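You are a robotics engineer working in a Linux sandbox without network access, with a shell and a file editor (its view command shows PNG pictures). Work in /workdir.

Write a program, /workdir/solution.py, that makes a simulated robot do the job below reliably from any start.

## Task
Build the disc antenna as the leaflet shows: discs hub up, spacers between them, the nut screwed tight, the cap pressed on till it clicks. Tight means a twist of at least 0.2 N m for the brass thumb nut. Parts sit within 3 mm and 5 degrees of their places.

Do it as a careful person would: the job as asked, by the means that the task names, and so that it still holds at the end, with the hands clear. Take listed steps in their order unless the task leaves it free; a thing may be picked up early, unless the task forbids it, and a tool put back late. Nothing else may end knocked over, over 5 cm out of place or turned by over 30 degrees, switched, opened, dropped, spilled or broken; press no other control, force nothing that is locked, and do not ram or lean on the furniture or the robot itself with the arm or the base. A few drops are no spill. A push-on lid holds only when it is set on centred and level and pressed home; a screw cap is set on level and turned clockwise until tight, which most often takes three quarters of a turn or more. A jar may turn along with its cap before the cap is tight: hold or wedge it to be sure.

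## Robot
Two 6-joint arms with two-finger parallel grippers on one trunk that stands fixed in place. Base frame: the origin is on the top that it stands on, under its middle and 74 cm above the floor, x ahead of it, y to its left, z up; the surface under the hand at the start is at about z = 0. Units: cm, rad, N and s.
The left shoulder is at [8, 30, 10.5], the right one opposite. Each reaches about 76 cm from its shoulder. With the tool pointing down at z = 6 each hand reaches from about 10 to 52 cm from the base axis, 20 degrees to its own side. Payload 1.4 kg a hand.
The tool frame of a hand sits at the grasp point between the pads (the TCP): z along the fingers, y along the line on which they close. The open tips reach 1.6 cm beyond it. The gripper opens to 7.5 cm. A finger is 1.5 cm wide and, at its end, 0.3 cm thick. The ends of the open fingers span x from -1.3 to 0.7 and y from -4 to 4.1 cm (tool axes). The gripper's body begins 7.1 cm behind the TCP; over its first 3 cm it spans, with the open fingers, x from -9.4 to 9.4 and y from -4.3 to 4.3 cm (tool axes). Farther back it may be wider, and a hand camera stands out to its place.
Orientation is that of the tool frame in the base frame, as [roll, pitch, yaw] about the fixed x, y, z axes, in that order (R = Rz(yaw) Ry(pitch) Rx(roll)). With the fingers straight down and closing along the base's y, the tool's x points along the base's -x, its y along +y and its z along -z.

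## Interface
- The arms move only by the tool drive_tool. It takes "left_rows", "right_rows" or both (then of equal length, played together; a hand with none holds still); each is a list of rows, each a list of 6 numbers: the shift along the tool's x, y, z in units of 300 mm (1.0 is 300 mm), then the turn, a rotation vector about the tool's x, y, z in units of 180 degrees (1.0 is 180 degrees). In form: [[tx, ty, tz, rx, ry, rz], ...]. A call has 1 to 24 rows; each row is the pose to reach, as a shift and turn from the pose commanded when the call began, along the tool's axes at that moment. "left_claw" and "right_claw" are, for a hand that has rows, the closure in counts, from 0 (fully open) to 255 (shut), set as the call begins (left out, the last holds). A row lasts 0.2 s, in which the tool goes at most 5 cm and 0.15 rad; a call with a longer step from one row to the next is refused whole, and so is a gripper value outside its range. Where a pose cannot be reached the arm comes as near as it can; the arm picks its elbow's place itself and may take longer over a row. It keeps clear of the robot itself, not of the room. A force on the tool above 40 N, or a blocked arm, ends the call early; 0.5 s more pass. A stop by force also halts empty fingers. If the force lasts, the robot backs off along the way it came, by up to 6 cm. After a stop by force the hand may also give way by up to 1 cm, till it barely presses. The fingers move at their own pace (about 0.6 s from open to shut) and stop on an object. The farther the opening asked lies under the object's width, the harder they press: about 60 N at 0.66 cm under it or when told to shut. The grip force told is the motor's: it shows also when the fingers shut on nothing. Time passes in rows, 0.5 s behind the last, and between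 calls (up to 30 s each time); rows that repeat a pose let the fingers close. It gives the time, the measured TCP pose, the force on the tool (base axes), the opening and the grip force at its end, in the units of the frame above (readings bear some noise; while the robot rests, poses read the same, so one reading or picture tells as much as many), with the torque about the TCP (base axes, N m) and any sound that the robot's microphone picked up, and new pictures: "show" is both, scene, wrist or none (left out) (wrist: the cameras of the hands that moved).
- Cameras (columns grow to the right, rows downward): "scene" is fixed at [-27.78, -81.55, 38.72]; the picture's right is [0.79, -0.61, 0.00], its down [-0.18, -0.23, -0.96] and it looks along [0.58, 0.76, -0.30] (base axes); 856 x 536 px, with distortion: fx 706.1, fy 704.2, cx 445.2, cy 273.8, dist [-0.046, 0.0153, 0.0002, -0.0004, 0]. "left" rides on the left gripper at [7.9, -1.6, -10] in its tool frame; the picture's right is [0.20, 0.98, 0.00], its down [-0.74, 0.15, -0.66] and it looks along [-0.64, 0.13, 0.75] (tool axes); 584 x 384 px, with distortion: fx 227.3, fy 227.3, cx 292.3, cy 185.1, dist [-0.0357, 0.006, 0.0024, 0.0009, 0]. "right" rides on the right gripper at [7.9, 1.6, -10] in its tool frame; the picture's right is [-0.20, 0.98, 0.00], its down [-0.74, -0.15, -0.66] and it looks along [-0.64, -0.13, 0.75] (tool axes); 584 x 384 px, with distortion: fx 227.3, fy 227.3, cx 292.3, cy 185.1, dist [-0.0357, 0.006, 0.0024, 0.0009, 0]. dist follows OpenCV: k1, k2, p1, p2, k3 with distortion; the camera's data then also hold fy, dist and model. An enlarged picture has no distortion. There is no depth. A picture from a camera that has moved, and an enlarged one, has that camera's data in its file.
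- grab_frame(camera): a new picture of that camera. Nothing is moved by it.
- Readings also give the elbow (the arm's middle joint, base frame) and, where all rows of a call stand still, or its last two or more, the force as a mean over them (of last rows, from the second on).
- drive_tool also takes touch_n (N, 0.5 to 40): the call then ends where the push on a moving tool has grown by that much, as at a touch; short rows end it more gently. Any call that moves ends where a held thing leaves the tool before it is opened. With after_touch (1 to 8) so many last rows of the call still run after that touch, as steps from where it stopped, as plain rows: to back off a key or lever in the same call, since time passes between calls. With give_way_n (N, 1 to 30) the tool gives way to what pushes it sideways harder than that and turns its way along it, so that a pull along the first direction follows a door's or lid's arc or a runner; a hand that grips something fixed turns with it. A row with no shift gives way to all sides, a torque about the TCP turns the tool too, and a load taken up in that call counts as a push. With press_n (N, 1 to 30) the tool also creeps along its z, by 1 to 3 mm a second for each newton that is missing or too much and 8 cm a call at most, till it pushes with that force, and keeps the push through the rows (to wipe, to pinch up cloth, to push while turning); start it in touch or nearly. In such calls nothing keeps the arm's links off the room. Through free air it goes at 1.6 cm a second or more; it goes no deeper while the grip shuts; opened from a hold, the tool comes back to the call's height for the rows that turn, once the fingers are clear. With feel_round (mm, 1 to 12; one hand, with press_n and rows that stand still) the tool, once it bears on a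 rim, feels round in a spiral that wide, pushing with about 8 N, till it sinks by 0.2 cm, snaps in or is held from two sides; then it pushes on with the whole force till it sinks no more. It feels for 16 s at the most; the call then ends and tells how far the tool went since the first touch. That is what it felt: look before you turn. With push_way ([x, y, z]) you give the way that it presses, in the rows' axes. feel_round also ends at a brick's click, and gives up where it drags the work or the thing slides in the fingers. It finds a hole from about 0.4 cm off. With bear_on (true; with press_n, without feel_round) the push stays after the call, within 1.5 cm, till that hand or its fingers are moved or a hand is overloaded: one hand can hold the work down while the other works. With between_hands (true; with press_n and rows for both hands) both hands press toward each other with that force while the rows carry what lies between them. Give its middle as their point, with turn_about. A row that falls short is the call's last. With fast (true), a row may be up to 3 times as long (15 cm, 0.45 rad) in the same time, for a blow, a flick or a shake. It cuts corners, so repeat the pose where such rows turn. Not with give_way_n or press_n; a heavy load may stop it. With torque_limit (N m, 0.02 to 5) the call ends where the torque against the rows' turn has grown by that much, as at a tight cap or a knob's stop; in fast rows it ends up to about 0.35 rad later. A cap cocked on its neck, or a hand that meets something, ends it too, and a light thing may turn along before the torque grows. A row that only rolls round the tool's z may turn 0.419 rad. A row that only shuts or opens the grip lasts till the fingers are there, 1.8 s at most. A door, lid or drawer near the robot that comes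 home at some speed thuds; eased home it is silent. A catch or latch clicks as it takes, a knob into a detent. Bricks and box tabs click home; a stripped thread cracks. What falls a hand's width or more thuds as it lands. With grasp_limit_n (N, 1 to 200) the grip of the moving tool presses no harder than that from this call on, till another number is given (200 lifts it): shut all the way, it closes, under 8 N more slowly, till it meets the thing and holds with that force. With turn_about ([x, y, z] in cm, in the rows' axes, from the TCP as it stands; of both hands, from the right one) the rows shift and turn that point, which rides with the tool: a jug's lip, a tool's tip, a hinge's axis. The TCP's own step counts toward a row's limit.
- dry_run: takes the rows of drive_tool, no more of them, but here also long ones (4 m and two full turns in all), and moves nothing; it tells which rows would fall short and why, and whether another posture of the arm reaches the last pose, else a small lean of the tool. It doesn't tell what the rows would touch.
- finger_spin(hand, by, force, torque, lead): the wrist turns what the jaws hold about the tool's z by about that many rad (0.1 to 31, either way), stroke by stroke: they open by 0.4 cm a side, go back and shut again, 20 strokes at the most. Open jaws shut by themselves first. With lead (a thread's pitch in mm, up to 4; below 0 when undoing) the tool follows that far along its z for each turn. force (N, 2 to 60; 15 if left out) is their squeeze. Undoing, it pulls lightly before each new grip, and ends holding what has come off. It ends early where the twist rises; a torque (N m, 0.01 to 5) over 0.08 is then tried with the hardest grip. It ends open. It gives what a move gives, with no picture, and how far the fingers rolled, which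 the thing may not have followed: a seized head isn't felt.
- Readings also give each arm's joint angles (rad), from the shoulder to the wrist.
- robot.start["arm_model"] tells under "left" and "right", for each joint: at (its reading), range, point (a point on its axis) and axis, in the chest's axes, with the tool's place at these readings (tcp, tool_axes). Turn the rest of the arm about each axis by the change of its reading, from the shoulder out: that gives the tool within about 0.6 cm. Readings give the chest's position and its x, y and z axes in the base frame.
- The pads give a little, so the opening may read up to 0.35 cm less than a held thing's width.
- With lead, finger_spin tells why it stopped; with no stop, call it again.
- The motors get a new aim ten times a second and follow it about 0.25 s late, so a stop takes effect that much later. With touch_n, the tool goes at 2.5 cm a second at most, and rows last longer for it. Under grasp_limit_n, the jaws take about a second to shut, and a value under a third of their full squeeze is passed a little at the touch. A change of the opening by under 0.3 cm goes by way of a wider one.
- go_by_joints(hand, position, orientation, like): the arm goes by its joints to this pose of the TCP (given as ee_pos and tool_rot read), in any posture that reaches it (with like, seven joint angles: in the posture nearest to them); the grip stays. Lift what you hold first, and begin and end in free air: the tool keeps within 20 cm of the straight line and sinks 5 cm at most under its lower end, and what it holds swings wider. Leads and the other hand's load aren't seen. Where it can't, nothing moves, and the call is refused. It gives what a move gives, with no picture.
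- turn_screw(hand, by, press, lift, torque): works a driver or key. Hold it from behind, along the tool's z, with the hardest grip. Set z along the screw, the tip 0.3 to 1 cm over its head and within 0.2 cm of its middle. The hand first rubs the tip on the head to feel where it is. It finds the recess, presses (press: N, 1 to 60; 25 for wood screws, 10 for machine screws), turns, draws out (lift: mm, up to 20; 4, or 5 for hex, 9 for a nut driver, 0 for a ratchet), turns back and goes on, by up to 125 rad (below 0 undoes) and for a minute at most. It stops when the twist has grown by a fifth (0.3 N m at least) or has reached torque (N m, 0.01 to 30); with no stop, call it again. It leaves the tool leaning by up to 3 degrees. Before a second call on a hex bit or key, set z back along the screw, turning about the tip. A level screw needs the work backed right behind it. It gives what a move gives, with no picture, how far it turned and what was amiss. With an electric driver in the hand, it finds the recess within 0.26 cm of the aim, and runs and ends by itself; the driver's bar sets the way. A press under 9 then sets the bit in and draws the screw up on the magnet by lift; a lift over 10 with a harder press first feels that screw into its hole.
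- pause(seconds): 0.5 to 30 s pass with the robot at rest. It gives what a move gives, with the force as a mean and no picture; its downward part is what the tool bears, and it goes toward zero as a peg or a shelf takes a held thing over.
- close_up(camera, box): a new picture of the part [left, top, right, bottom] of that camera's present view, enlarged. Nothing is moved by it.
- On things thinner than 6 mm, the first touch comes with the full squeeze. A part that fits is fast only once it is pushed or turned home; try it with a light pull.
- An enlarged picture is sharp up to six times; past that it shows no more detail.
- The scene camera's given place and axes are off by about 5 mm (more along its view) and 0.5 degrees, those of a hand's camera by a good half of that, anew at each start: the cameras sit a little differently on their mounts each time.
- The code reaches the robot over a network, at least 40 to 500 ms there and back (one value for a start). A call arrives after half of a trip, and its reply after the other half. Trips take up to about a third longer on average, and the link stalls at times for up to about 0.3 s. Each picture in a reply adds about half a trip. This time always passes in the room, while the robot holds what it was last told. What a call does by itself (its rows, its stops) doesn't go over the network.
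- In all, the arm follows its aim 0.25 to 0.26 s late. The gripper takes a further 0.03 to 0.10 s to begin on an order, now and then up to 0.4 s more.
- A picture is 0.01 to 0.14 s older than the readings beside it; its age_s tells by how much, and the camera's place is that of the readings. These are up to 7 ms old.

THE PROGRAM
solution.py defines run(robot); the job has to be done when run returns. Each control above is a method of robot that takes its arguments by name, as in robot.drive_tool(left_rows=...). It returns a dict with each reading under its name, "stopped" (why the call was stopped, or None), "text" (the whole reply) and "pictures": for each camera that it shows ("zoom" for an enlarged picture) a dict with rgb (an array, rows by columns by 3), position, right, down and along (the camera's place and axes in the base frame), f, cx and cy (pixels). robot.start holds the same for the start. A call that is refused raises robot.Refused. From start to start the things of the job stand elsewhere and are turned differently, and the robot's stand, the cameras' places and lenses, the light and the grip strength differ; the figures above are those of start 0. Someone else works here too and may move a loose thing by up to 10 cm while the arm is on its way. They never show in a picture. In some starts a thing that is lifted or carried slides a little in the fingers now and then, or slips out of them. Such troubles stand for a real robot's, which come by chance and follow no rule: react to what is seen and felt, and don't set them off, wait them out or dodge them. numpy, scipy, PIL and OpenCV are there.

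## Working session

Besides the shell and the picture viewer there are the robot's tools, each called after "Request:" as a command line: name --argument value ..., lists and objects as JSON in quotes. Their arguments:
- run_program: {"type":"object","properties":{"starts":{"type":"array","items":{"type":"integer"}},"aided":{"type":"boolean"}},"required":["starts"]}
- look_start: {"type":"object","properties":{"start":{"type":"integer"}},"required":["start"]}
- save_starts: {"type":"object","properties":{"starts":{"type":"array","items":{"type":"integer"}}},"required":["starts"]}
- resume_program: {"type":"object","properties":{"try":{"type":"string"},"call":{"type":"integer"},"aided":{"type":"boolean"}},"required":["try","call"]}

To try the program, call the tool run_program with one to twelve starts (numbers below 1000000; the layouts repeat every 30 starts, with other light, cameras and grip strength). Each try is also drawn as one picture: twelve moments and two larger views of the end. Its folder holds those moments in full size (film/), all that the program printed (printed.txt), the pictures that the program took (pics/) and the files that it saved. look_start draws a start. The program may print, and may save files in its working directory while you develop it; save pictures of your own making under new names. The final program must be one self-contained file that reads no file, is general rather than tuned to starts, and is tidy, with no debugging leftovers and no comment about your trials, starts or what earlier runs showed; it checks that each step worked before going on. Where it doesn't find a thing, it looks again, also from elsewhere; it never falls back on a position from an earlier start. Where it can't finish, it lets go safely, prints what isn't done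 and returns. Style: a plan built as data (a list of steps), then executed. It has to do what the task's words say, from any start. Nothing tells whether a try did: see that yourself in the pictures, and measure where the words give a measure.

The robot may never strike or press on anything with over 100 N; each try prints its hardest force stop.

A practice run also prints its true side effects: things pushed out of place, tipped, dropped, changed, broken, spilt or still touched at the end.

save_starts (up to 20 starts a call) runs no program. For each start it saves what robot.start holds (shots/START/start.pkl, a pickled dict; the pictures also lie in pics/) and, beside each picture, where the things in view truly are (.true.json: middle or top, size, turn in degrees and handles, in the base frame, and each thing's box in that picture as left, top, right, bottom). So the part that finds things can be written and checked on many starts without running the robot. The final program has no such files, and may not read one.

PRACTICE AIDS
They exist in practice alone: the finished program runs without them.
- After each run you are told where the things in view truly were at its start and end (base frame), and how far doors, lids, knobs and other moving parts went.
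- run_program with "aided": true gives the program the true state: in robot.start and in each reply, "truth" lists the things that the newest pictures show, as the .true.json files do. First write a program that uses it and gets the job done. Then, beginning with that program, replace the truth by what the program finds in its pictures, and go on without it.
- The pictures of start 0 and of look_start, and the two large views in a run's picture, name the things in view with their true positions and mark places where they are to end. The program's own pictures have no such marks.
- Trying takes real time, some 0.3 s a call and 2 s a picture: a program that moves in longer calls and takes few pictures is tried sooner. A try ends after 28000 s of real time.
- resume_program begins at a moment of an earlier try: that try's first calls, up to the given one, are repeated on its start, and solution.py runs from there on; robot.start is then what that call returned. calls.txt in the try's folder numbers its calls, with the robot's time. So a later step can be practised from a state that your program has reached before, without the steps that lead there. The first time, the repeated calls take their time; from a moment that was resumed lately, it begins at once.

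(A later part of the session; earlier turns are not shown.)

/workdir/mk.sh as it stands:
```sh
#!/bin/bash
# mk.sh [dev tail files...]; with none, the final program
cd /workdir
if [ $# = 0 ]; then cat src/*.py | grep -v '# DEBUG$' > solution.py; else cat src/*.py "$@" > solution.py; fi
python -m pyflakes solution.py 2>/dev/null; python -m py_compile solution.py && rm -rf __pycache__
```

```bash
cd /workdir && cat src/c_arm.py; cat dev/tail.py
```

```text
# ---------------------------------------------------------------- the arms

class Trouble(Exception):
    """A step did not work out; the message says what was seen or felt."""


class Chain:
    """The kinematics of an arm's six joints. The shoulder is kept from folding back, the elbow from stretching."""

    LEAST_ANGLES = (-1.05, 0.42)

    def __init__(self, model, chest):
        self.used = [i for i, axis in enumerate(model["axis"]) if norm(axis) > 0.5]
        self.at, self.limits = np.array(model["at"])[self.used], np.array(model["range"])[self.used]
        self.limits[1:3, 0] = self.LEAST_ANGLES
        self.points = np.array(model["point"])[self.used] + chest
        self.axes = unit(np.array(model["axis"])[self.used])
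        self.tool = pose_of(np.array(model["tcp"]) + chest, spin(rotvec(np.array(model["tool_axes"]).T)))

    def place(self, joints):
        """The axes of the joints, a point on each, and the tool's pose."""
        link, axes, points = np.eye(4), [], []
        for axis, point, turn in zip(self.axes, self.points, joints - self.at):
            axes.append(link[:3, :3] @ axis)
            points.append(carry(link, point))
            link = link @ turn_about(point, spin(axis * turn))
        return np.array(axes), np.array(points), link @ self.tool

    def solve(self, pose, joints, spare=0.0):
        """The joint angles that come nearest to a pose, and whether they reach it."""
        weight, low, high = np.array([1, 1, 1, 20, 20, 20.0]), self.limits[:, 0] + spare, self.limits[:, 1] - spare
        for _ in range(40):
            axes, points, tool = self.place(joints)
            miss = gap_between(tool, pose) * weight
            slopes = np.hstack([np.cross(axes, tool[:3, 3] - points), axes]) * weight
            slopes[np.where(slopes @ miss < 0, joints <= low, joints >= high)] = 0
            step = np.linalg.solve(slopes @ slopes.T + (0.1 + miss @ miss) * np.eye(6), slopes @ miss)
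            before, joints = joints, np.clip(joints + step, low, high)
            if norm(joints - before) < 1e-4:
                break
        return joints, norm(miss) < 0.05


class Arm:
    """An arm with its camera. Poses are those on the table, as far as the arm has learnt its own errors.

    One filter holds these errors, each in units of its likely size, and last the place of the rod.
    """

    PLAY = np.array([0.08, 0.15, 0.2, 0.62, 0.45, 0.5]) * DEG

    def __init__(self, robot, side):
        self.robot, self.side, self.sign = robot, side, 1 if side == "left" else -1
        self.chain = Chain(robot.start["arm_model"][side], np.array(robot.start["chest position"]))
        self.root = self.chain.points[0] * [1, 1, 0]
        self.read(robot.start)
        self.order, self.aim, self.push, self.droop = self.reading, self.joints, np.zeros(6), np.zeros(6)
        count = len(self.error_modes(self.joints)[0]) + 2
        self.errors, self.doubt = np.zeros(count), np.eye(count)
        self.lens = robot.start["pictures"][side]
        self.mount = self.told_mount = inverse(self.reading) @ self.camera_pose(self.lens)
        self.pictures = 1
        self.load = self.held = self.taken_from = None
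        self.overreach, self.sounds = 0.03, []

    def read(self, reply):
        self.reply = reply
        self.reading = pose_of(reply[self.side + "_ee_pos"],
                               Rotation.from_euler("xyz", reply[self.side + "_tool_rot"]).as_matrix())
        self.joints = self.chain.solve(self.reading, np.array(reply[self.side + "_joint angles"])[self.chain.used])[0]
        self.width = reply[self.side + "_width"]

    # -------- learning its errors

    def error_modes(self, joints):
        """What each error does: a turn, a point on that turn's axis, and a shift.

        The arm stands askew, its joints are offset and sag, the hand sits askew, and up at the rod all is a bit other.
        """
        axes, points, tool = self.chain.place(joints)
        tcp, nothing = tool[:3, 3], np.zeros(3)
        sags = (np.cross(tcp - points, -UP) * axes).sum(1) / 30 * [0, 0.5, 0.5, 0.5, 0, 0]
        raised = np.clip((tcp[2] - 9) / 5, 0, 1) * np.clip((tool[2, 2] + 0.98) / 0.06, 0, 1)
        turns = [(axis * size, self.root) for axis, size in zip(np.eye(3), (0.3, 0.5))]
        for axis, point, offset, sag in zip(axes, points, (0.4, 0.6, 0.8, 1.3, 1.6, 2.5), sags):
            turns += [(axis * offset, point), (axis * sag, point)]
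        turns += [(axis * 0.3, tcp) for axis in (*tool[:3, :3].T, axes[3] * raised, np.cross(axes[3], UP) * raised)]
        shifts = [UP * 0.3, UP * 0.12 * raised, *tool[:3, :3].T * 0.15]
        return np.array([(turn * DEG, point, nothing) for turn, point in turns]
                        + [(nothing, nothing, shift) for shift in shifts]).swapaxes(0, 1)

    def correction(self, joints):
        """What takes a pose as it is read to the pose on the table."""
        turns, points, shifts = self.error_modes(joints)
        total = pose_of(self.errors[:-2] @ shifts, np.eye(3))
        for turn, point in zip(turns * self.errors[:-2, None], points):
            if turn.any():
                total = total @ turn_about(point, spin(turn))
        return total

    @property
    def pose(self):
        return self.correction(self.joints) @ self.reading

    @property
    def rod(self):
        """Where this arm takes the rod's tip to be."""
        return np.r_[self.errors[-2:], ROD_TOP]

    def expect_rod(self, place):
        """Forget where the rod was; it is about here."""
        self.errors[-2:] = place[:2]
        self.doubt[-2:, :] = self.doubt[:, -2:] = 0
        self.doubt[-2:, -2:] = np.eye(2) * 3.0 ** 2

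    def distrust(self):
        """Be ready to learn the errors anew."""
        self.doubt = (self.doubt + np.eye(len(self.errors))) / 2

    def allow_creep(self, distance):
        self.doubt[-2:, -2:] += np.eye(2) * distance ** 2

    def learn(self, fit, solid, level, axis_sd=0.0, on_rod=False, level_sd=0.0):
        """Learn from a thing that stands upright at a known level. Gives its fit anew, or None if it doesn't."""
        middle = fit.base + fit.axis * solid.middle
        turns, points, shifts = self.error_modes(self.joints)
        rows = slice(0 if on_rod else 2, 5)
        slopes = np.vstack([np.c_[np.cross(turns, middle - points) + shifts, turns[:, :2]], -np.eye(5)[:2]]).T[rows]
        miss = np.r_[np.r_[self.rod[:2], level + solid.middle] - middle, np.cross(fit.axis, UP)[:2]][rows]
        blur = inverse(fit.certainty + np.eye(6)) + np.diag([0, 0, level_sd, axis_sd, axis_sd, 0]) ** 2
        play = np.diag(np.repeat([0.05, 0.15 * DEG] if on_rod else [0.12, 0.35 * DEG], 3) ** 2)
        pull = np.linalg.solve(slopes @ self.doubt @ slopes.T + (blur + play)[rows, rows],
                               np.c_[miss, slopes @ self.doubt])
        note('      learn', miss * np.array([1, 1, 1, 57.3, 57.3])[rows], 'chi %.1f' % (miss @ pull[:, 0]))  # DEBUG
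        if miss @ pull[:, 0] > 35:
            return None
        before = self.correction(self.joints)
        self.errors = self.errors + self.doubt @ slopes.T @ pull[:, 0]
        self.doubt = self.doubt - self.doubt @ slopes.T @ pull[:, 1:]
        motion = blur[:, rows] @ pull[:, 0]
        axis = spin(motion[3:]) @ fit.axis
        return Fit(middle + motion[:3] - axis * solid.middle, axis, fit.score).carried(
            self.correction(self.joints) @ inverse(before))

    # -------- moving

    def joints_for(self, pose, near=None, spare=0.0):
        """The joint readings at a pose, and whether the arm reaches it with so much to spare."""
        if near is None:
            away = pose[:3, 3] - 15 * pose[:3, 2] - self.root
            near = np.array([np.arctan2(away[1], away[0]), 0.3, 1.4, 0.9, 1.57, 0.0])
        for _ in range(2):
            near, reached = self.chain.solve(inverse(self.correction(near)) @ pose, near, spare)
        return near, reached

    def pose_at(self, joints):
        return self.correction(joints) @ self.chain.place(joints)[2]

    def send(self, orders, opening=None, **limits):
        """Command these poses in turn. Tells whether nothing stopped the arm and it leant on nothing."""
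        if opening is not None:
            limits[self.side + "_claw"] = int(np.clip(round((7.5 - opening) * 34), 0, 255))
        for batch in (orders[first:first + 24] for first in range(0, len(orders), 24)):
            steps = [inverse(self.order) @ pose for pose in batch]
            rows = [np.r_[step[:3, 3] / 30, rotvec(step[:3, :3]) / np.pi].tolist() for step in steps]
            self.read(self.robot.drive_tool(**{self.side + "_rows": rows}, **limits))
            if self.reply.get("heard"):
                self.sounds.append((self.reply["t"], str(self.reply["heard"])))
            if self.reply["stopped"] or "out of reach" in self.reply["text"]:
                self.order, self.aim, self.push = self.order_left(batch), self.joints, np.zeros(6)
                return False
            self.order = batch[-1]
            if "leant on" in self.reply["text"]:
                return False
        return True

    def order_left(self, orders):
        """The command that holds after a call that ended early: where it stopped, or as near to a row as it came."""
        short = re.search(r"row (\d+):.* short by ([\d.]+) cm and ([\d.]+) rad", self.reply["text"])
        if self.reply["stopped"] or not short:
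            return self.reading
        last = orders[int(short[1]) - 1]
        gap = gap_between(last, self.reading).reshape(2, 3)
        share = np.minimum([float(short[2]), float(short[3])] / (norm(gap, axis=1) + 1e-9), 1)
        return nudged(last, (gap * share[:, None]).ravel())

    def drive(self, path, free, **limits):
        """Go through joint angles, aiming beyond each joint's play. In free air, learn how the joints droop."""
        self.aim = self.joints if free else self.aim
        orders = [self.order]
        for joints in path:
            self.push = np.clip(self.push + (joints - self.aim) / (0.1 * DEG), -1, 1)
            self.aim = joints
            orders += line(orders[-1], self.chain.place(joints + self.PLAY * self.push + self.droop)[2], 4.8, 0.145)
        arrived = self.send(orders[1:] + orders[-1:], **limits)
        if arrived and free:
            self.droop = self.droop + np.clip(0.4 * (self.aim - self.joints), -0.5 * DEG, 0.5 * DEG)
        return arrived

    def move(self, *poses, step=2.0, free=True, **limits):
        """Go in straight lines."""
        path = [self.joints if free else self.aim]
        for pose in poses:
            for waypoint in line(self.pose_at(path[-1]), pose, step, 0.11):
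                path.append(self.joints_for(waypoint, path[-1])[0])
        return self.drive(path[1:], free, **limits)

    def route(self, *poses):
        """Joint angles for a long way, on which the joints turn evenly."""
        path = [self.joints]
        for pose in poses:
            start, goal = path[-1], self.joints_for(pose)[0]
            tools = [self.chain.place(joints)[2] for joints in np.linspace(start, goal, 7)]
            count = 1.2 * sum(norm(gap_between(a, b).reshape(2, 3), axis=1) for a, b in zip(tools, tools[1:]))
            path += list(np.linspace(start, goal, int((count / [4.0, 0.12]).max()) + 2)[1:])
        return path[1:] + path[-1:]

    def grip(self, opening):
        return self.send([self.order] * 4, opening)

    def require(self, arrived):
        if not arrived:
            told = re.findall(r"out of reach|\w+ leant on .*", self.reply["text"]) + [self.reply["stopped"]]
            raise Trouble(f"the {self.side} arm did not get there: " + "; ".join(filter(None, told)))

    def bearing(self, point):
        return np.arctan2(*(point - self.root)[1::-1])

    def azimuth(self, near=0.0):
        """The azimuth toward which the fingers lean, within half a turn of a given one."""
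        return near + np.arctan2(*(self.pose[:3, 2] @ spin(UP * near))[1::-1])

    def twist(self, point):
        """The torque on the hand about the upright through a point."""
        lever = (self.pose[:3, 3] - point) / 100
        return self.reply[self.side + "_wrist_torque"][2] + np.cross(lever, self.reply[self.side + "_force"])[2]

    def balls(self, joints, width):
        """Balls that cover the hand with what it holds, and balls that cover the forearm."""
        hand = [(x, side * (y + width / 2), z, radius) for x, y, z, radius in FINGER_BALLS for side in (1, -1)]
        hand += BODY_BALLS + [(x, -0.2 * self.sign * x, z, radius) for x, z, radius in CAMERA_BALLS]
        if self.load:
            ring = np.array([heading(a) for a in np.arange(8) * np.pi / 4]) @ upright_frame(self.held.axis).T
            hand += [(*point, 0.6) for point in self.held.base + ring * (self.load.solid.radius - 0.4)]
        _, points, tool = self.chain.place(joints)
        hand = np.vstack([np.c_[carry(tool, np.array(hand)[:, :3]), np.array(hand)[:, 3]], (*points[4], 5.0)])
        forearm = np.c_[np.linspace(points[2], points[3], 7), np.full(7, 4.0)]
        correction = self.correction(joints)
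        return [np.c_[carry(correction, balls[:, :3]), balls[:, 3]] for balls in (hand, forearm)]

    # -------- looking

    @staticmethod
    def camera_pose(picture):
        axes = np.array([picture["right"], picture["down"], picture["along"]], float).T
        return pose_of(picture["position"], spin(rotvec(axes)))

    def view(self, picture, tool):
        camera = tool @ self.mount
        view = View(picture, camera[:3, 3], camera[:3, :3])
        view.tool = tool
        return view

    def placed(self, picture, fingers=True):
        """The view of a new picture. Its camera's place tells the tool's, by how the two differ on average."""
        camera = self.camera_pose(picture)
        self.pictures += 1
        self.told_mount = nudged(self.told_mount,
                                 gap_between(self.told_mount, inverse(self.reading) @ camera) / self.pictures)
        view = self.view(picture, self.correction(self.joints) @ camera @ inverse(self.told_mount))
        if fingers:
            view.block([carry(view.tool, body) for body in [RAIL] + FINGERS[0].bodies(self.width)
                        + FINGERS[1].bodies(self.width)])
        return view

    def look(self):
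        return self.placed(self.robot.grab_frame(camera=self.side)["pictures"][self.side])

    def look_at(self, points, margin, fingers=True):
        """An enlarged picture of these points and so many cm around them."""
        wide = self.view(self.lens, self.pose)
        pixels = wide.project(points)
        border = margin * wide.scale(np.mean(points, 0))
        low, high = pixels.min(0) - border, pixels.max(0) + border
        size = wide.size * np.clip(((high - low) / wide.size).max(), 1 / 6, 1)
        corner = np.clip((low + high - size) / 2, 0, wide.size - size)
        box = [int(round(v)) for v in (*corner, *(corner + size))]
        return self.placed(self.robot.close_up(camera=self.side, box=box)["pictures"]["zoom"], fingers)

    def find_own_fingers(self):
        """Measure where the camera sits against the open fingers. Tells whether both were seen well."""
        certainty, pull = np.eye(3) / 0.3 ** 2, np.zeros(3)
        for finger in FINGERS:
            pad = finger.pad(self.width)
            picture = self.look_at(carry(self.pose, [pad + [0, 0, 0.9]]), 0, fingers=False).picture
            fit = find_solid(self.view(picture, np.eye(4)), finger, pad, UP, 1.1, 1e-3)
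            if fit.score < 0.7:
                return False
            certainty += fit.certainty[:3, :3]
            pull += fit.certainty[:3, :3] @ (fit.base - pad)
        self.mount = shifted(self.mount, -np.linalg.solve(certainty, pull))
        return True
def print(*a, **k):
    if 'file' not in k: _print('#%d' % SPY.n, *a, file=NOTES, flush=True); _print(*a)
    else: _print(*a, **k)
CASES = {889: ('181', 573), 348: ('182', 241), 1109: ('184', 853), 940: ('187', 568), 1164: ('190', 738)}
def main(robot):
    s, n = CASES[min(CASES, key=lambda t: abs(t - robot.start['t']))]
    J, index = restore(robot, f'/workdir/runs/046_start{s}/cp{n:04d}.gz')
    text, _, side, kind = PLAN[index]; J.upset.add(kind); J.regroup()
    print(s, text, carry_out(J, (text, lambda j, a, k: (j.put_back(h := j.fetch(a, k)), j.park(h)), side, kind), (Trouble, robot.Refused)))
```

```bash
cd /workdir && ./mk.sh && awk 'length>120' solution.py | wc -l && grep -n "DEBUG\|note(\|overlay(\|open(\|truth" solution.py; wc -l solution.py; rm -rf dev/src_final2; cp -r src dev/src_final2; cp solution.py dev/final_v2.py; sed -n 1,40p solution.py
```

```text
0
1815 solution.py
"""Builds the disc antenna: threads discs and spacers on the rod, screws the nut tight and presses the cap on.

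Parts are found by laying their outlines on the pictures of the hand cameras. Lengths are in cm, angles in rad.
"""
import copy
import re

import cv2
import numpy as np
from scipy import ndimage
from scipy.spatial.transform import Rotation

UP = np.array([0.0, 0.0, 1.0])
DEG = np.pi / 180
norm, inverse = np.linalg.norm, np.linalg.inv


# ---------------------------------------------------------------- geometry

def unit(v):
    return v / norm(v, axis=-1, keepdims=True)


def spin(rotvec):
    return cv2.Rodrigues(np.asarray(rotvec, float))[0]


def rotvec(R):
    return Rotation.from_matrix(R).as_rotvec()


def swing(a, b):
    """The shortest turn that takes the direction a to b."""
    c = np.cross(a, b)
    return spin(c * np.arctan2(norm(c), a @ b) / max(norm(c), 1e-12))


def angle(a, b):
    return np.arctan2(norm(np.cross(a, b)), a @ b)
```

Request:
run_program --starts '[211,212,215,217,220,223,225,227,230,232,235,238]'

```text
start 211: the program ran to its end; ended at 1308 s after 872 calls; force stops 0; side effects: none; picture: runs/057_start211/film.png
truly, at the start (base frame, cm): antenna foot middle [26.7, 1.8, 10.4], turned -61.0 degrees; large silver disc middle [36.0, 32.4, 1.0], turned -88.0 degrees; short white spacer middle [22.8, -22.5, 1.0], turned -90.0 degrees; copper disc middle [37.5, 21.9, 1.0], turned -88.0 degrees; short white spacer middle [22.8, -29.5, 1.0], turned -90.0 degrees; gold disc middle [24.2, 33.2, 1.0], turned -88.0 degrees; long black spacer middle [22.8, -36.5, 1.4], turned -90.0 degrees; small silver disc middle [23.7, 20.9, 1.0], turned -88.0 degrees; long black spacer middle [28.0, -21.9, 1.4], turned 50.0 degrees; small silver disc middle [28.5, 26.1, 1.0], turned -88.0 degrees; long black spacer middle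 [29.4, -29.5, 1.4], turned -90.0 degrees; small silver disc middle [36.2, -23.6, 1.0], turned 93.0 degrees; brass thumb nut middle [37.4, -30.7, 1.1], turned -90.0 degrees; red tip cap middle [37.4, -36.9, 1.2], turned -90.0 degrees; spacer tray middle [30.6, -29.5, 0.6], turned -90.0 degrees; disc tray middle [30.6, 27.4, 0.6], turned -88.0 degrees
truly, at the end (base frame, cm): antenna foot middle [26.7, 1.7, 10.4], turned -61.0 degrees; large silver disc middle [26.7, 1.8, 3.2], turned -148.0 degrees; copper disc middle [26.8, 1.8, 5.5], turned -128.0 degrees; gold disc middle [26.7, 1.8, 7.7], turned 172.0 degrees; small silver disc middle [26.7, 1.8, 10.9], turned -88.0 degrees; small silver disc middle [26.7, 1.8, 14.1], turned -154.0 degrees; small silver disc middle [26.7, 1.8, 17.3], turned 120.0 degrees; brass thumb nut middle [26.7, 1.7, 18.6], turned -165.0 degrees; red tip cap middle [26.7, 1.7, 20.5], turned -19.0 degrees; blue test plug middle [20.9, 45.5, 0.6], turned 90.0 degrees; blue test plug middle [20.9, 49.5, 0.6], turned 90.0 degrees; spacer tray middle [30.6, -29.5, 0.6], turned -90.0 degrees; red test plug middle [20.9, -50.0, 0.6], turned 90.0 degrees; grey test plug middle [20.9, 51.5, 0.6], turned 90.0 degrees; disc tray middle [30.7, 27.4, 0.6], turned -88.0 degrees; blue test lead middle [33.0, 47.5, 0.3]
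The antenna is built.

start 212: the program ran to its end; ended at 1164 s after 861 calls; force stops 0; side effects: none; picture: runs/057_start212/film.png
truly, at the start (base frame, cm): antenna foot middle [21.3, -12.8, 10.4], turned 173.0 degrees; large silver disc middle [30.8, 23.8, 1.0], turned -85.0 degrees; short white spacer middle [17.8, -32.5, 1.0], turned -90.0 degrees; copper disc middle [32.8, 13.4, 1.0], turned -85.0 degrees; short white spacer middle [17.8, -39.5, 1.0], turned -90.0 degrees; gold disc middle [19.0, 24.0, 1.0], turned -85.0 degrees; long black spacer middle [17.8, -46.5, 1.4], turned -90.0 degrees; small silver disc middle [19.1, 11.8, 1.0], turned -85.0 degrees; long black spacer middle [24.4, -32.5, 1.4], turned -90.0 degrees; small silver disc middle [23.6, 17.2, 1.0], turned -85.0 degrees; long black spacer middle [24.4, -39.5, 1.4], turned -90.0 degrees; small silver disc middle [34.2, -34.4, 1.0], turned -157.0 degrees; brass thumb nut middle [33.7, -40.1, 1.1], turned 156.0 degrees; red tip cap middle [32.4, -46.9, 1.2], turned -90.0 degrees; blue test lead middle [28.0, 37.5, 0.3]; spacer tray middle [25.6, -39.5, 0.6], turned -90.0 degrees
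truly, at the end (base frame, cm): antenna foot middle [20.7, -12.8, 10.4], turned 164.0 degrees; large silver disc middle [20.7, -12.9, 3.2], turned -150.0 degrees; copper disc middle [20.7, -12.8, 5.4], turned -151.0 degrees; gold disc middle [20.6, -12.8, 7.7], turned 156.0 degrees; long black spacer middle [20.6, -12.9, 15.7], turned 9.0 degrees; small silver disc middle [20.7, -12.8, 14.1], turned -93.0 degrees; long black spacer middle [20.6, -12.8, 9.3], turned -31.0 degrees; small silver disc middle [20.7, -12.8, 10.9], turned -110.0 degrees; long black spacer middle [20.7, -12.8, 12.5], turned -13.0 degrees; small silver disc middle [20.7, -12.8, 17.3], turned -127.0 degrees; brass thumb nut middle [20.7, -12.8, 18.6], turned 32.0 degrees; red tip cap middle [20.7, -12.8, 20.5], turned -7.0 degrees; blue test plug middle [15.9, 35.5, 0.6], turned 90.0 degrees; spacer tray middle [25.5, -39.5, 0.6], turned -90.0 degrees; blue test lead middle [28.0, 37.5, 0.3]; grey test lead middle [28.0, 43.5, 0.3]
put on the copper disc: the copper disc is no longer seen where it was
The antenna is built.

start 215: the program ran to its end; ended at 1263 s after 845 calls; force stops 0; side effects: none; picture: runs/057_start215/film.png
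truly, at the start (base frame, cm): antenna foot middle [20.3, -7.5, 10.4], turned 28.0 degrees; large silver disc middle [31.4, 27.4, 1.0], turned -93.0 degrees; short white spacer middle [19.2, -28.9, 1.0], turned 127.0 degrees; copper disc middle [32.0, 16.8, 1.0], turned -93.0 degrees; short white spacer middle [17.8, -34.5, 1.0], turned -90.0 degrees; gold disc middle [19.7, 29.2, 1.0], turned -93.0 degrees; long black spacer middle [17.8, -41.5, 1.4], turned -90.0 degrees; small silver disc middle [18.2, 17.0, 1.0], turned -93.0 degrees; long black spacer middle [24.4, -27.5, 1.4], turned -90.0 degrees; small silver disc middle [23.4, 21.8, 1.0], turned -93.0 degrees; long black spacer middle [24.4, -34.5, 1.4], turned -90.0 degrees; small silver disc middle [32.4, -28.5, 1.0], turned -90.0 degrees; brass thumb nut middle [32.4, -35.7, 1.1], turned -90.0 degrees; red tip cap middle [33.2, -40.1, 1.2], turned 93.0 degrees; spacer tray middle [25.6, -34.5, 0.6], turned -90.0 degrees; disc tray middle [25.7, 22.9, 0.6], turned -93.0 degrees
truly, at the end (base frame, cm): antenna foot middle [20.3, -7.5, 10.4], turned 28.0 degrees; large silver disc middle [20.4, -7.6, 3.2], turned -158.0 degrees; copper disc middle [20.3, -7.5, 5.5], turned -140.0 degrees; gold disc middle [20.3, -7.5, 7.7], turned 114.0 degrees; long black spacer middle [20.3, -7.6, 15.7], turned 24.0 degrees; small silver disc middle [20.4, -7.5, 14.1], turned -76.0 degrees; long black spacer middle [20.3, -7.6, 12.5], turned -19.0 degrees; small silver disc middle [20.4, -7.5, 10.9], turned -105.0 degrees; long black spacer middle [20.3, -7.5, 9.3], turned 2.0 degrees; small silver disc middle [20.3, -7.6, 17.3], turned -53.0 degrees; brass thumb nut middle [20.3, -7.5, 18.6], turned -143.0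 degrees; red tip cap middle [20.3, -7.5, 20.5], turned 170.0 degrees; spacer tray middle [25.6, -34.5, 0.6], turned -90.0 degrees; blue test plug middle [15.9, 40.5, 0.6], turned 90.0 degrees; blue test lead middle [28.0, 42.5, 0.3]; blue test plug middle [15.9, 44.5, 0.6], turned 90.0 degrees
The antenna is built.

start 217: the program ran to its end; ended at 1219 s after 875 calls; force stops 0; side effects: none; picture: runs/057_start217/film.png
truly, at the start (base frame, cm): antenna foot middle [18.1, 13.3, 10.4], turned -69.0 degrees; large silver disc middle [36.2, 44.7, 1.0], turned -87.0 degrees; short white spacer middle [22.8, -12.5, 1.0], turned -90.0 degrees; copper disc middle [37.8, 34.2, 1.0], turned -87.0 degrees; short white spacer middle [22.2, -18.2, 1.0], turned 134.0 degrees; gold disc middle [24.4, 45.4, 1.0], turned -87.0 degrees; small silver disc middle [22.9, 31.6, 1.0], turned 121.0 degrees; long black spacer middle [29.4, -12.5, 1.4], turned -90.0 degrees; small silver disc middle [28.8, 38.3, 1.0], turned -87.0 degrees; long black spacer middle [28.5, -17.9, 1.4], turned -44.0 degrees; small silver disc middle [37.4, -13.5, 1.0], turned -90.0 degrees; brass thumb nut middle [37.4, -20.7, 1.1], turned -90.0 degrees; red tip cap middle [37.4, -26.9, 1.2], turned -90.0 degrees; disc tray middle [30.9, 39.7, 0.6], turned -87.0 degrees; spacer tray middle [30.6, -19.5, 0.6], turned -90.0 degrees; red test lead middle [33.1, -42.0, 0.3]
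truly, at the end (base frame, cm): antenna foot middle [25.3, 14.3, 10.4], turned -74.0 degrees; large silver disc middle [25.2, 14.3, 3.2], turned -153.0 degrees; copper disc middle [25.3, 14.3, 5.5], turned -139.0 degrees; gold disc middle [25.3, 14.3, 7.7], turned -172.0 degrees; long black spacer middle [25.3, 14.4, 9.3], turned -141.0 degrees; small silver disc middle [25.3, 14.3, 14.1], turned 20.0 degrees; long black spacer middle [25.3, 14.3, 12.5], turned -71.0 degrees; small silver disc middle [25.3, 14.4, 10.9], turned -159.0 degrees; small silver disc middle [25.3, 14.3, 17.3], turned -68.0 degrees; brass thumb nut middle [25.3, 14.3, 18.6], turned 179.0 degrees; red tip cap middle [25.3, 14.3, 20.5], turned -32.0 degrees; red test plug middle [20.9, -40.0, 0.6], turned 90.0 degrees; red test plug middle [20.9, -44.0, 0.6], turned 90.0 degrees; yellow test plug middle [20.9, -46.0, 0.6], turned 90.0 degrees; disc tray middle [30.9, 39.7, 0.6], turned -87.0 degrees; red test lead middle [33.1, -42.0, 0.3]
find the rod with the left hand: the left camera does not see the rod where it was
The antenna is built.

start 220: the program ran to its end; ended at 1120 s after 879 calls; force stops 0; side effects: none; picture: runs/057_start220/film.png
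truly, at the start (base frame, cm): antenna foot middle [19.7, 2.4, 10.4], turned -67.0 degrees; large silver disc middle [41.5, 36.6, 1.0], turned -89.0 degrees; copper disc middle [42.8, 26.0, 1.0], turned -89.0 degrees; short white spacer middle [27.8, -24.5, 1.0], turned -90.0 degrees; gold disc middle [29.7, 39.2, 1.0], turned -117.0 degrees; long black spacer middle [27.8, -31.5, 1.4], turned -90.0 degrees; small silver disc middle [29.0, 25.4, 1.0], turned -89.0 degrees; long black spacer middle [34.4, -17.5, 1.4], turned -90.0 degrees; small silver disc middle [33.9, 30.5, 1.0], turned -89.0 degrees; long black spacer middle [34.9, -26.0, 1.4], turned 54.0 degrees; small silver disc middle [42.4, -18.5, 1.0], turned -90.0 degrees; brass thumb nut middle [42.4, -25.7, 1.1], turned -90.0 degrees; red tip cap middle [42.4, -31.9, 1.2], turned -90.0 degrees; disc tray middle [36.1, 31.7, 0.6], turned -89.0 degrees; spacer tray middle [35.6, -24.5, 0.6], turned -90.0 degrees; red test lead middle [38.1, -47.0, 0.3]
truly, at the end (base frame, cm): antenna foot middle [19.7, 2.4, 10.4], turned -68.0 degrees; small silver disc middle [19.7, 2.3, 14.1], turned -161.0 degrees; small silver disc middle [19.7, 2.3, 17.3], turned -56.0 degrees; brass thumb nut middle [19.7, 2.4, 18.6], turned -125.0 degrees; red tip cap middle [19.7, 2.4, 20.5], turned -19.0 degrees; red test plug middle [25.9, -45.0, 0.6], turned 90.0 degrees; red test plug middle [25.9, -49.0, 0.6], turned 90.0 degrees; yellow test plug middle [25.9, -51.0, 0.6], turned 90.0 degrees; blue test plug middle [25.9, 50.5, 0.6], turned 90.0 degrees; disc tray middle [36.1, 31.7, 0.6], turned -89.0 degrees; yellow test plug middle [25.9, -55.0, 0.6], turned 90.0 degrees; blue test plug middle [25.9, 54.5, 0.6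], turned 90.0 degrees; red test lead middle [38.1, -47.0, 0.3]; green test plug middle [25.9, -57.0, 0.6], turned 90.0 degrees; spacer tray middle [35.6, -24.5, 0.6], turned -90.0 degrees; grey test plug middle [25.9, 56.5, 0.6], turned 90.0 degrees
The antenna is built.

start 223: the program ran to its end; ended at 1178 s after 846 calls; force stops 0; side effects: none; picture: runs/057_start223/film.png
truly, at the start (base frame, cm): antenna foot middle [24.2, -5.0, 10.4], turned -157.0 degrees; large silver disc middle [36.1, 32.4, 1.0], turned -93.0 degrees; short white spacer middle [22.8, -22.5, 1.0], turned -90.0 degrees; copper disc middle [36.7, 21.8, 1.0], turned -93.0 degrees; short white spacer middle [22.8, -29.5, 1.0], turned -90.0 degrees; gold disc middle [24.4, 34.1, 1.0], turned -93.0 degrees; long black spacer middle [22.8, -36.5, 1.4], turned -90.0 degrees; small silver disc middle [22.9, 22.0, 1.0], turned -93.0 degrees; long black spacer middle [28.4, -21.5, 1.4], turned -8.0 degrees; small silver disc middle [28.1, 26.7, 1.0], turned -93.0 degrees; long black spacer middle [29.4, -29.5, 1.4], turned -90.0 degrees; small silver disc middle [37.4, -23.5, 1.0], turned -90.0 degrees; brass thumb nut middle [37.4, -30.7, 1.1], turned -90.0 degrees; red tip cap middle [37.4, -36.9, 1.2], turned -90.0 degrees; disc tray middle [30.4, 27.8, 0.6], turned -93.0 degrees; spacer tray middle [30.6, -29.5, 0.6], turned -90.0 degrees
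truly, at the end (base frame, cm): antenna foot middle [24.2, -5.2, 10.4], turned -159.0 degrees; large silver disc middle [24.1, -5.1, 3.2], turned -166.0 degrees; copper disc middle [24.2, -5.2, 5.5], turned -146.0 degrees; gold disc middle [24.1, -5.2, 7.7], turned 150.0 degrees; small silver disc middle [24.1, -5.2, 14.1], turned -100.0 degrees; small silver disc middle [24.1, -5.2, 10.9], turned 171.0 degrees; small silver disc middle [24.1, -5.2, 17.3], turned -77.0 degrees; brass thumb nut middle [24.2, -5.2, 18.6], turned -149.0 degrees; red tip cap middle [24.2, -5.2, 20.5], turned -23.0 degrees; blue test plug middle [20.9, 45.5, 0.6], turned 90.0 degrees; red test plug middle [20.9, -50.0, 0.6], turned 90.0 degrees; disc tray middle [30.4, 27.8, 0.6], turned -93.0 degrees; blue test plug middle [20.9, 49.5, 0.6], turned 90.0 degrees; spacer tray middle [30.6, -29.5, 0.6], turned -90.0 degrees; grey test plug middle [20.9, 51.5, 0.6], turned 90.0 degrees; blue test lead middle [33.0, 47.5, 0.3]
The antenna is built.

start 225: the program ran to its end; ended at 1302 s after 868 calls; force stops 0; side effects: none; picture: runs/057_start225/film.png
truly, at the start (base frame, cm): antenna foot middle [41.7, 5.2, 10.4], turned -27.0 degrees; large silver disc middle [41.4, 38.3, 1.0], turned -94.0 degrees; copper disc middle [41.8, 27.7, 1.0], turned -94.0 degrees; gold disc middle [29.8, 40.3, 1.0], turned -94.0 degrees; long black spacer middle [26.4, -29.2, 1.4], turned -66.0 degrees; small silver disc middle [28.0, 28.2, 1.0], turned -94.0 degrees; long black spacer middle [34.4, -17.5, 1.4], turned -90.0 degrees; small silver disc middle [33.3, 32.9, 1.0], turned -94.0 degrees; long black spacer middle [32.6, -23.4, 1.4], turned 58.0 degrees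; small silver disc middle [42.4, -18.5, 1.0], turned -90.0 degrees; brass thumb nut middle [42.4, -25.7, 1.1], turned -90.0 degrees; red tip cap middle [44.2, -30.6, 1.2], turned -57.0 degrees; disc tray middle [35.6, 33.9, 0.6], turned -94.0 degrees; spacer tray middle [35.6, -24.5, 0.6], turned -90.0 degrees; red test lead middle [38.1, -47.0, 0.3]; red test plug middle [25.9, -45.0, 0.6], turned 90.0 degrees
truly, at the end (base frame, cm): antenna foot middle [41.5, 6.0, 10.4], turned -35.0 degrees; large silver disc middle [41.5, 6.1, 3.2], turned -156.0 degrees; copper disc middle [41.6, 6.0, 5.5], turned -136.0 degrees; gold disc middle [41.5, 6.1, 7.7], turned -165.0 degrees; long black spacer middle [41.5, 6.0, 9.3], turned 2.0 degrees; small silver disc middle [41.6, 6.0, 10.9], turned -151.0 degrees; small silver disc middle [41.6, 6.1, 14.1], turned -155.0 degrees; small silver disc middle [41.5, 6.0, 17.3], turned -90.0 degrees; brass thumb nut middle [41.5, 6.0, 18.6], turned 166.0 degrees; red tip cap middle [41.5, 6.0, 20.5], turned -11.0 degrees; red test plug middle [25.9, -45.0, 0.6], turned 90.0 degrees; red test plug middle [25.9, -49.0, 0.6], turned 90.0 degrees; blue test plug middle [25.9, 50.5, 0.6], turned 90.0 degrees; yellow test plug middle [25.9, -51.0, 0.6], turned 90.0 degrees; disc tray middle [35.6, 33.9, 0.6], turned -94.0 degrees; blue test plug middle [25.9, 54.5, 0.6], turned 90.0 degrees
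press on the cap till it clicks: the red cap lies so in the fingers that the arm can't hold it level over the rod
The antenna is built.

start 227: the program ran to its end; ended at 1203 s after 840 calls; force stops 0; side effects: none; picture: runs/057_start227/film.png
truly, at the start (base frame, cm): antenna foot middle [25.0, 1.8, 10.4], turned -141.0 degrees; large silver disc middle [35.3, 32.8, 1.0], turned -83.0 degrees; short white spacer middle [23.9, -23.7, 1.0], turned 132.0 degrees; copper disc middle [37.7, 22.4, 1.0], turned -83.0 degrees; short white spacer middle [23.4, -29.8, 1.0], turned -90.0 degrees; gold disc middle [22.0, 33.8, 1.0], turned -58.0 degrees; long black spacer middle [23.4, -36.8, 1.4], turned -90.0 degrees; small silver disc middle [24.0, 20.3, 1.0], turned -83.0 degrees; long black spacer middle [30.0, -22.9, 1.4], turned -90.0 degrees; small silver disc middle [28.4, 25.9, 1.0], turned -83.0 degrees; long black spacer middle [30.0, -29.9, 1.4], turned -90.0 degrees; small silver disc middle [38.0, -23.9, 1.0], turned -90.0 degrees; brass thumb nut middle [38.0, -31.1, 1.1], turned -90.0 degrees; red tip cap middle [37.0, -38.7, 1.2], turned 46.0 degrees; spacer tray middle [31.2, -29.9, 0.6], turned -90.0 degrees; disc tray middle [30.4, 27.4, 0.6], turned -83.0 degrees
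truly, at the end (base frame, cm): antenna foot middle [24.9, 1.8, 10.4], turned -142.0 degrees; large silver disc middle [24.9, 1.8, 3.2], turned -148.0 degrees; copper disc middle [24.9, 1.8, 5.5], turned -131.0 degrees; gold disc middle [24.9, 1.9, 7.7], turned -178.0 degrees; long black spacer middle [24.9, 1.8, 9.3], turned 9.0 degrees; small silver disc middle [24.9, 1.8, 14.1], turned -91.0 degrees; long black spacer middle [24.8, 1.8, 15.7], turned -70.0 degrees; small silver disc middle [24.9, 1.8, 10.9], turned -160.0 degrees; long black spacer middle [24.8, 1.9, 12.5], turned -46.0 degrees; small silver disc middle [24.9, 1.8, 17.3], turned -62.0 degrees; brass thumb nut middle [24.9, 1.8, 18.6], turned -163.0 degrees; red tip cap middle [24.9, 1.8, 20.5], turned 162.0 degrees; blue test plug middle [20.9, 45.5, 0.6], turned 90.0 degrees; blue test plug middle [20.9, 49.5, 0.6], turned 90.0 degrees; red test plug middle [20.9, -50.0, 0.6], turned 90.0 degrees; grey test plug middle [20.9, 51.5, 0.6], turned 90.0 degrees
The antenna is built.

start 230: the program ran to its end; ended at 1268 s after 846 calls; force stops 0; side effects: none; picture: runs/057_start230/film.png
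truly, at the start (base frame, cm): antenna foot middle [27.4, -8.9, 10.4], turned 129.0 degrees; large silver disc middle [36.3, 29.6, 1.0], turned -89.0 degrees; short white spacer middle [22.8, -27.5, 1.0], turned -90.0 degrees; copper disc middle [37.6, 19.0, 1.0], turned -89.0 degrees; short white spacer middle [22.8, -34.5, 1.0], turned -90.0 degrees; gold disc middle [24.6, 30.6, 1.0], turned -89.0 degrees; long black spacer middle [24.6, -42.8, 1.4], turned -93.0 degrees; small silver disc middle [23.8, 18.4, 1.0], turned -89.0 degrees; long black spacer middle [29.4, -27.5, 1.4], turned -90.0 degrees; small silver disc middle [28.7, 23.5, 1.0], turned -89.0 degrees; long black spacer middle [29.4, -34.5, 1.4], turned -90.0 degrees; small silver disc middle [37.4, -28.5, 1.0], turned -90.0 degrees; brass thumb nut middle [37.4, -35.7, 1.1], turned -90.0 degrees; red tip cap middle [36.9, -40.7, 1.2], turned -60.0 degrees; disc tray middle [30.9, 24.7, 0.6], turned -89.0 degrees; spacer tray middle [30.6, -34.5, 0.6], turned -90.0 degrees
truly, at the end (base frame, cm): antenna foot middle [27.4, -8.9, 10.4], turned 129.0 degrees; large silver disc middle [27.5, -8.9, 3.2], turned -152.0 degrees; copper disc middle [27.4, -8.9, 5.5], turned -135.0 degrees; gold disc middle [27.4, -8.9, 7.7], turned 159.0 degrees; small silver disc middle [27.4, -8.8, 14.1], turned -91.0 degrees; small silver disc middle [27.5, -8.9, 10.9], turned -114.0 degrees; small silver disc middle [27.5, -8.8, 17.3], turned -63.0 degrees; brass thumb nut middle [27.4, -8.9, 18.6], turned -156.0 degrees; red tip cap middle [27.4, -8.9, 20.5], turned 6.0 degrees; blue test plug middle [20.9, 40.5, 0.6], turned 90.0 degrees; blue test plug middle [20.9, 44.5, 0.6], turned 90.0 degrees; grey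 test plug middle [20.9, 46.5, 0.6], turned 90.0 degrees; spacer tray middle [30.6, -34.5, 0.6], turned -90.0 degrees; blue test lead middle [33.0, 42.5, 0.3]; grey test plug middle [20.9, 50.5, 0.6], turned 90.0 degrees; grey test lead middle [33.0, 48.5, 0.3]
The antenna is built.

start 232: the program ran to its end; ended at 1183 s after 849 calls; force stops 0; side effects: none; picture: runs/057_start232/film.png
truly, at the start (base frame, cm): antenna foot middle [16.9, -1.6, 10.4], turned -27.0 degrees; large silver disc middle [36.1, 32.3, 1.0], turned -90.0 degrees; short white spacer middle [22.7, -20.9, 1.0], turned -6.0 degrees; copper disc middle [37.2, 21.7, 1.0], turned -90.0 degrees; short white spacer middle [22.9, -31.2, 1.0], turned 166.0 degrees; gold disc middle [24.4, 33.5, 1.0], turned -90.0 degrees; long black spacer middle [22.8, -36.5, 1.4], turned -90.0 degrees; small silver disc middle [21.7, 20.3, 1.0], turned 60.0 degrees; long black spacer middle [29.4, -22.5, 1.4], turned -90.0 degrees; small silver disc middle [28.4, 26.3, 1.0], turned -90.0 degrees; long black spacer middle [29.4, -29.5, 1.4], turned -90.0 degrees; small silver disc middle [37.4, -23.5, 1.0], turned -90.0 degrees; brass thumb nut middle [37.4, -30.7, 1.1], turned -90.0 degrees; red tip cap middle [37.4, -36.9, 1.2], turned -90.0 degrees; spacer tray middle [30.6, -29.5, 0.6], turned -90.0 degrees; disc tray middle [30.6, 27.5, 0.6], turned -90.0 degrees
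truly, at the end (base frame, cm): antenna foot middle [16.8, -1.6, 10.4], turned -28.0 degrees; large silver disc middle [16.8, -1.6, 3.2], turned -170.0 degrees; copper disc middle [16.8, -1.6, 5.5], turned -147.0 degrees; short white spacer middle [16.7, -1.6, 6.6], turned -68.0 degrees; gold disc middle [16.8, -1.6, 7.7], turned 148.0 degrees; long black spacer middle [16.7, -1.6, 9.3], turned 23.0 degrees; small silver disc middle [16.7, -1.5, 14.1], turned 47.0 degrees; small silver disc middle [16.8, -1.6, 10.9], turned 173.0 degrees; small silver disc middle [16.8, -1.6, 17.3], turned -52.0 degrees; brass thumb nut middle [16.8, -1.6, 18.6], turned -153.0 degrees; red tip cap middle [16.8, -1.6, 20.5], turned -8.0 degrees; blue test plug middle [20.9, 45.5, 0.6], turned 90.0 degrees; blue test plug middle [20.9, 49.5, 0.6], turned 90.0 degrees; red test plug middle [20.9, -50.0, 0.6], turned 90.0 degrees; spacer tray middle [30.6, -29.5, 0.6], turned -90.0 degrees; disc tray middle [30.6, 27.5, 0.6], turned -90.0 degrees
The antenna is built.

start 235: the program ran to its end; ended at 1276 s after 871 calls; force stops 0; side effects: none; picture: runs/057_start235/film.png
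truly, at the start (base frame, cm): antenna foot middle [35.0, 3.2, 10.4], turned 72.0 degrees; large silver disc middle [36.1, 37.3, 1.0], turned -90.0 degrees; short white spacer middle [23.0, -16.6, 1.0], turned -93.0 degrees; copper disc middle [37.2, 25.7, 1.0], turned -87.0 degrees; short white spacer middle [22.6, -23.6, 1.0], turned -93.0 degrees; gold disc middle [24.4, 38.5, 1.0], turned -90.0 degrees; long black spacer middle [23.4, -32.2, 1.4], turned -109.0 degrees; small silver disc middle [21.4, 27.2, 1.0], turned 135.0 degrees; long black spacer middle [29.6, -16.9, 1.4], turned -93.0 degrees; small silver disc middle [28.4, 31.3, 1.0], turned -90.0 degrees; long black spacer middle [29.2, -23.9, 1.4], turned -93.0 degrees; small silver disc middle [37.5, -18.3, 1.0], turned -93.0 degrees; brass thumb nut middle [37.1, -25.5, 1.1], turned -93.0 degrees; red tip cap middle [34.9, -31.7, 1.2], turned -125.0 degrees; disc tray middle [30.6, 32.5, 0.6], turned -90.0 degrees; spacer tray middle [30.4, -24.0, 0.6], turned -93.0 degrees
truly, at the end (base frame, cm): antenna foot middle [34.5, 3.0, 10.4], turned 67.0 degrees; large silver disc middle [34.5, 3.0, 3.2], turned -154.0 degrees; copper disc middle [34.5, 3.0, 5.5], turned -130.0 degrees; short white spacer middle [34.5, 3.0, 6.6], turned -118.0 degrees; gold disc middle [34.5, 3.0, 7.7], turned 170.0 degrees; long black spacer middle [34.5, 3.0, 9.3], turned -32.0 degrees; small silver disc middle [34.5, 3.0, 10.9], turned 37.0 degrees; long black spacer middle [34.4, 3.0, 15.7], turned -89.0 degrees; small silver disc middle [34.5, 3.0, 14.1], turned -168.0 degrees; long black spacer middle [34.4, 3.0, 12.5], turned -80.0 degrees; small silver disc middle [34.5, 3.1, 17.3], turned -86.0 degrees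; brass thumb nut middle [34.5, 3.0, 18.6], turned 160.0 degrees; red tip cap middle [34.5, 3.0, 20.5], turned -70.0 degrees; red test plug middle [20.9, -45.0, 0.6], turned 90.0 degrees; disc tray middle [30.6, 32.5, 0.6], turned -90.0 degrees; red test plug middle [20.9, -49.0, 0.6], turned 90.0 degrees
The antenna is built.

start 238: the program ran to its end; ended at 1093 s after 841 calls; force stops 0; side effects: none; picture: runs/057_start238/film.png
truly, at the start (base frame, cm): antenna foot middle [20.0, -11.0, 10.4], turned 63.0 degrees; large silver disc middle [40.7, 28.0, 1.0], turned -84.0 degrees; short white spacer middle [26.8, -29.4, 1.0], turned 160.0 degrees; copper disc middle [42.9, 17.6, 1.0], turned -84.0 degrees; short white spacer middle [27.8, -34.5, 1.0], turned -90.0 degrees; gold disc middle [28.9, 28.0, 1.0], turned -84.0 degrees; long black spacer middle [27.8, -41.5, 1.4], turned -90.0 degrees; small silver disc middle [29.2, 15.8, 1.0], turned -84.0 degrees; long black spacer middle [34.4, -27.5, 1.4], turned -90.0 degrees; small silver disc middle [33.7, 21.3, 1.0], turned -84.0 degrees; long black spacer middle [34.4, -34.5, 1.4], turned -90.0 degrees; small silver disc middle [42.4, -28.5, 1.0], turned -90.0 degrees; brass thumb nut middle [43.2, -36.7, 1.1], turned -21.0 degrees; red tip cap middle [44.4, -41.8, 1.2], turned -100.0 degrees; disc tray middle [35.7, 22.7, 0.6], turned -84.0 degrees; spacer tray middle [35.6, -34.5, 0.6], turned -90.0 degrees
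truly, at the end (base frame, cm): antenna foot middle [19.9, -11.1, 10.4], turned 62.0 degrees; large silver disc middle [19.9, -11.1, 3.2], turned -156.0 degrees; copper disc middle [19.9, -11.1, 5.5], turned -144.0 degrees; gold disc middle [19.8, -11.1, 7.7], turned 178.0 degrees; long black spacer middle [19.8, -11.1, 9.3], turned -49.0 degrees; small silver disc middle [19.9, -11.2, 14.1], turned -140.0 degrees; long black spacer middle [19.9, -11.1, 12.5], turned -52.0 degrees; small silver disc middle [19.9, -11.2, 10.9], turned -151.0 degrees; long black spacer middle [19.9, -11.2, 15.7], turned -38.0 degrees; small silver disc middle [19.9, -11.1, 17.3], turned -53.0 degrees; brass thumb nut middle [19.9, -11.1, 18.6], turned -98.0 degrees; red tip cap middle [19.9, -11.1, 20.5], turned -22.0 degrees; blue test plug middle [25.9, 40.5, 0.6], turned 90.0 degrees; blue test plug middle [25.9, 44.5, 0.6], turned 90.0 degrees; grey test plug middle [25.9, 46.5, 0.6], turned 90.0 degrees; spacer tray middle [35.6, -34.5, 0.6], turned -90.0 degrees
The antenna is built.
```

```bash
cd /workdir && cmp solution.py dev/final_v2.py && echo same && ls runs | tail -14 && cat dev/tries.py && python dev/tries.py 057; ls runs/057_start211 runs/057_start211/film; cat dev/slips.py
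```

```text
same
055_start190
056_start181
057_start211
057_start212
057_start215
057_start217
057_start220
057_start223
057_start225
057_start227
057_start230
057_start232
057_start235
057_start238
import sys,re,glob
for R in sorted(glob.glob('runs/%s_*'%sys.argv[1])):
    out=[];cur=None
    for l in open(R+'/notes.txt'):
        if '=====' in l:
            if cur is not None: out.append(cur)
            cur=0 if 'put on' in l or 'press on' in l else None
        elif ' enter (' in l and cur is not None: cur+=1
    out.append(cur); print(R,out)
runs/057_start211:
calls.txt
film
film.png
pics
printed.txt
solution.py

runs/057_start211/film:
00_0s.png
01_51s.png
02_86s.png
03_140s.png
04_222s.png
05_311s.png
06_476s.png
07_623s.png
08_769s.png
09_948s.png
10_1109s.png
11_1308s.png
import pickle,glob,re,sys,numpy as np
for d in sorted(sum([glob.glob('/workdir/runs/%s_*'%r) for r in sys.argv[1:]],[])):
    try: L=pickle.load(open(d+'/log.pkl','rb'))
    except Exception: continue
    N=open(d+'/notes.txt').read()
    for i,e in enumerate(L):
        if 'left the tool' in str(e['r']['stopped']):
            step=re.findall(r'#(\d+) ===== (.*?) real',N); s=[t for n,t in step if int(n)<e['n']][-1]
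            side='left' if 'left_rows' in e['kw'] else 'right'
            word=[w for w in ('large','copper','gold','small','white','black','nut','cap') if w in s][0]
            out={}
            for f in L[i:i+9]:
                for x in f['r'].get('truth') or []:
                    if word in x['name'] and 'plug' not in x['name'] and 'lead' not in x['name'] and x['centre'][2]<3: out[tuple(np.round(np.array(x['centre'][:2])/2))]=(x['centre'],x['tilt'])
            print(d[-12:],e['n'],s,e['r'][side+'_ee_pos'],list(out.values()))Traceback (most recent call last):
  File "/workdir/dev/tries.py", line 4, in <module>
    for l in open(R+'/notes.txt'):
             ~~~~^^^^^^^^^^^^^^^^
FileNotFoundError: [Errno 2] No such file or directory: 'runs/057_start211/notes.txt'
```

```bash
cd /workdir && for d in runs/057_*; do echo "== $d"; cat $d/printed.txt | tail -8; done; head -5 runs/057_start211/calls.txt; ls runs/057_start211/pics | head -5; ls runs/057_start211/pics | wc -l; grep -c . runs/057_*/calls.txt; grep -h -i "stop\|left the\|leant\|thud" runs/057_*/calls.txt | head
```

```text
== runs/057_start211
The antenna is built.
== runs/057_start212
put on the copper disc: the copper disc is no longer seen where it was
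The antenna is built.
== runs/057_start215
The antenna is built.
== runs/057_start217
find the rod with the left hand: the left camera does not see the rod where it was
The antenna is built.
== runs/057_start220
The antenna is built.
== runs/057_start223
The antenna is built.
== runs/057_start225
press on the cap till it clicks: the red cap lies so in the fingers that the arm can't hold it level over the rod
The antenna is built.
== runs/057_start227
The antenna is built.
== runs/057_start230
The antenna is built.
== runs/057_start232
The antenna is built.
== runs/057_start235
The antenna is built.
== runs/057_start238
The antenna is built.
1 0.2 s close_up
2 0.6 s close_up
3 3.2 s drive_tool
4 3.4 s grab_frame
5 4.1 s close_up
000_left.json
000_left.png
000_right.json
000_right.png
000_scene.json
462
runs/057_start211/calls.txt:872
runs/057_start212/calls.txt:861
runs/057_start215/calls.txt:845
runs/057_start217/calls.txt:875
runs/057_start220/calls.txt:879
runs/057_start223/calls.txt:846
runs/057_start225/calls.txt:868
runs/057_start227/calls.txt:840
runs/057_start230/calls.txt:846
runs/057_start232/calls.txt:849
runs/057_start235/calls.txt:871
runs/057_start238/calls.txt:841
```

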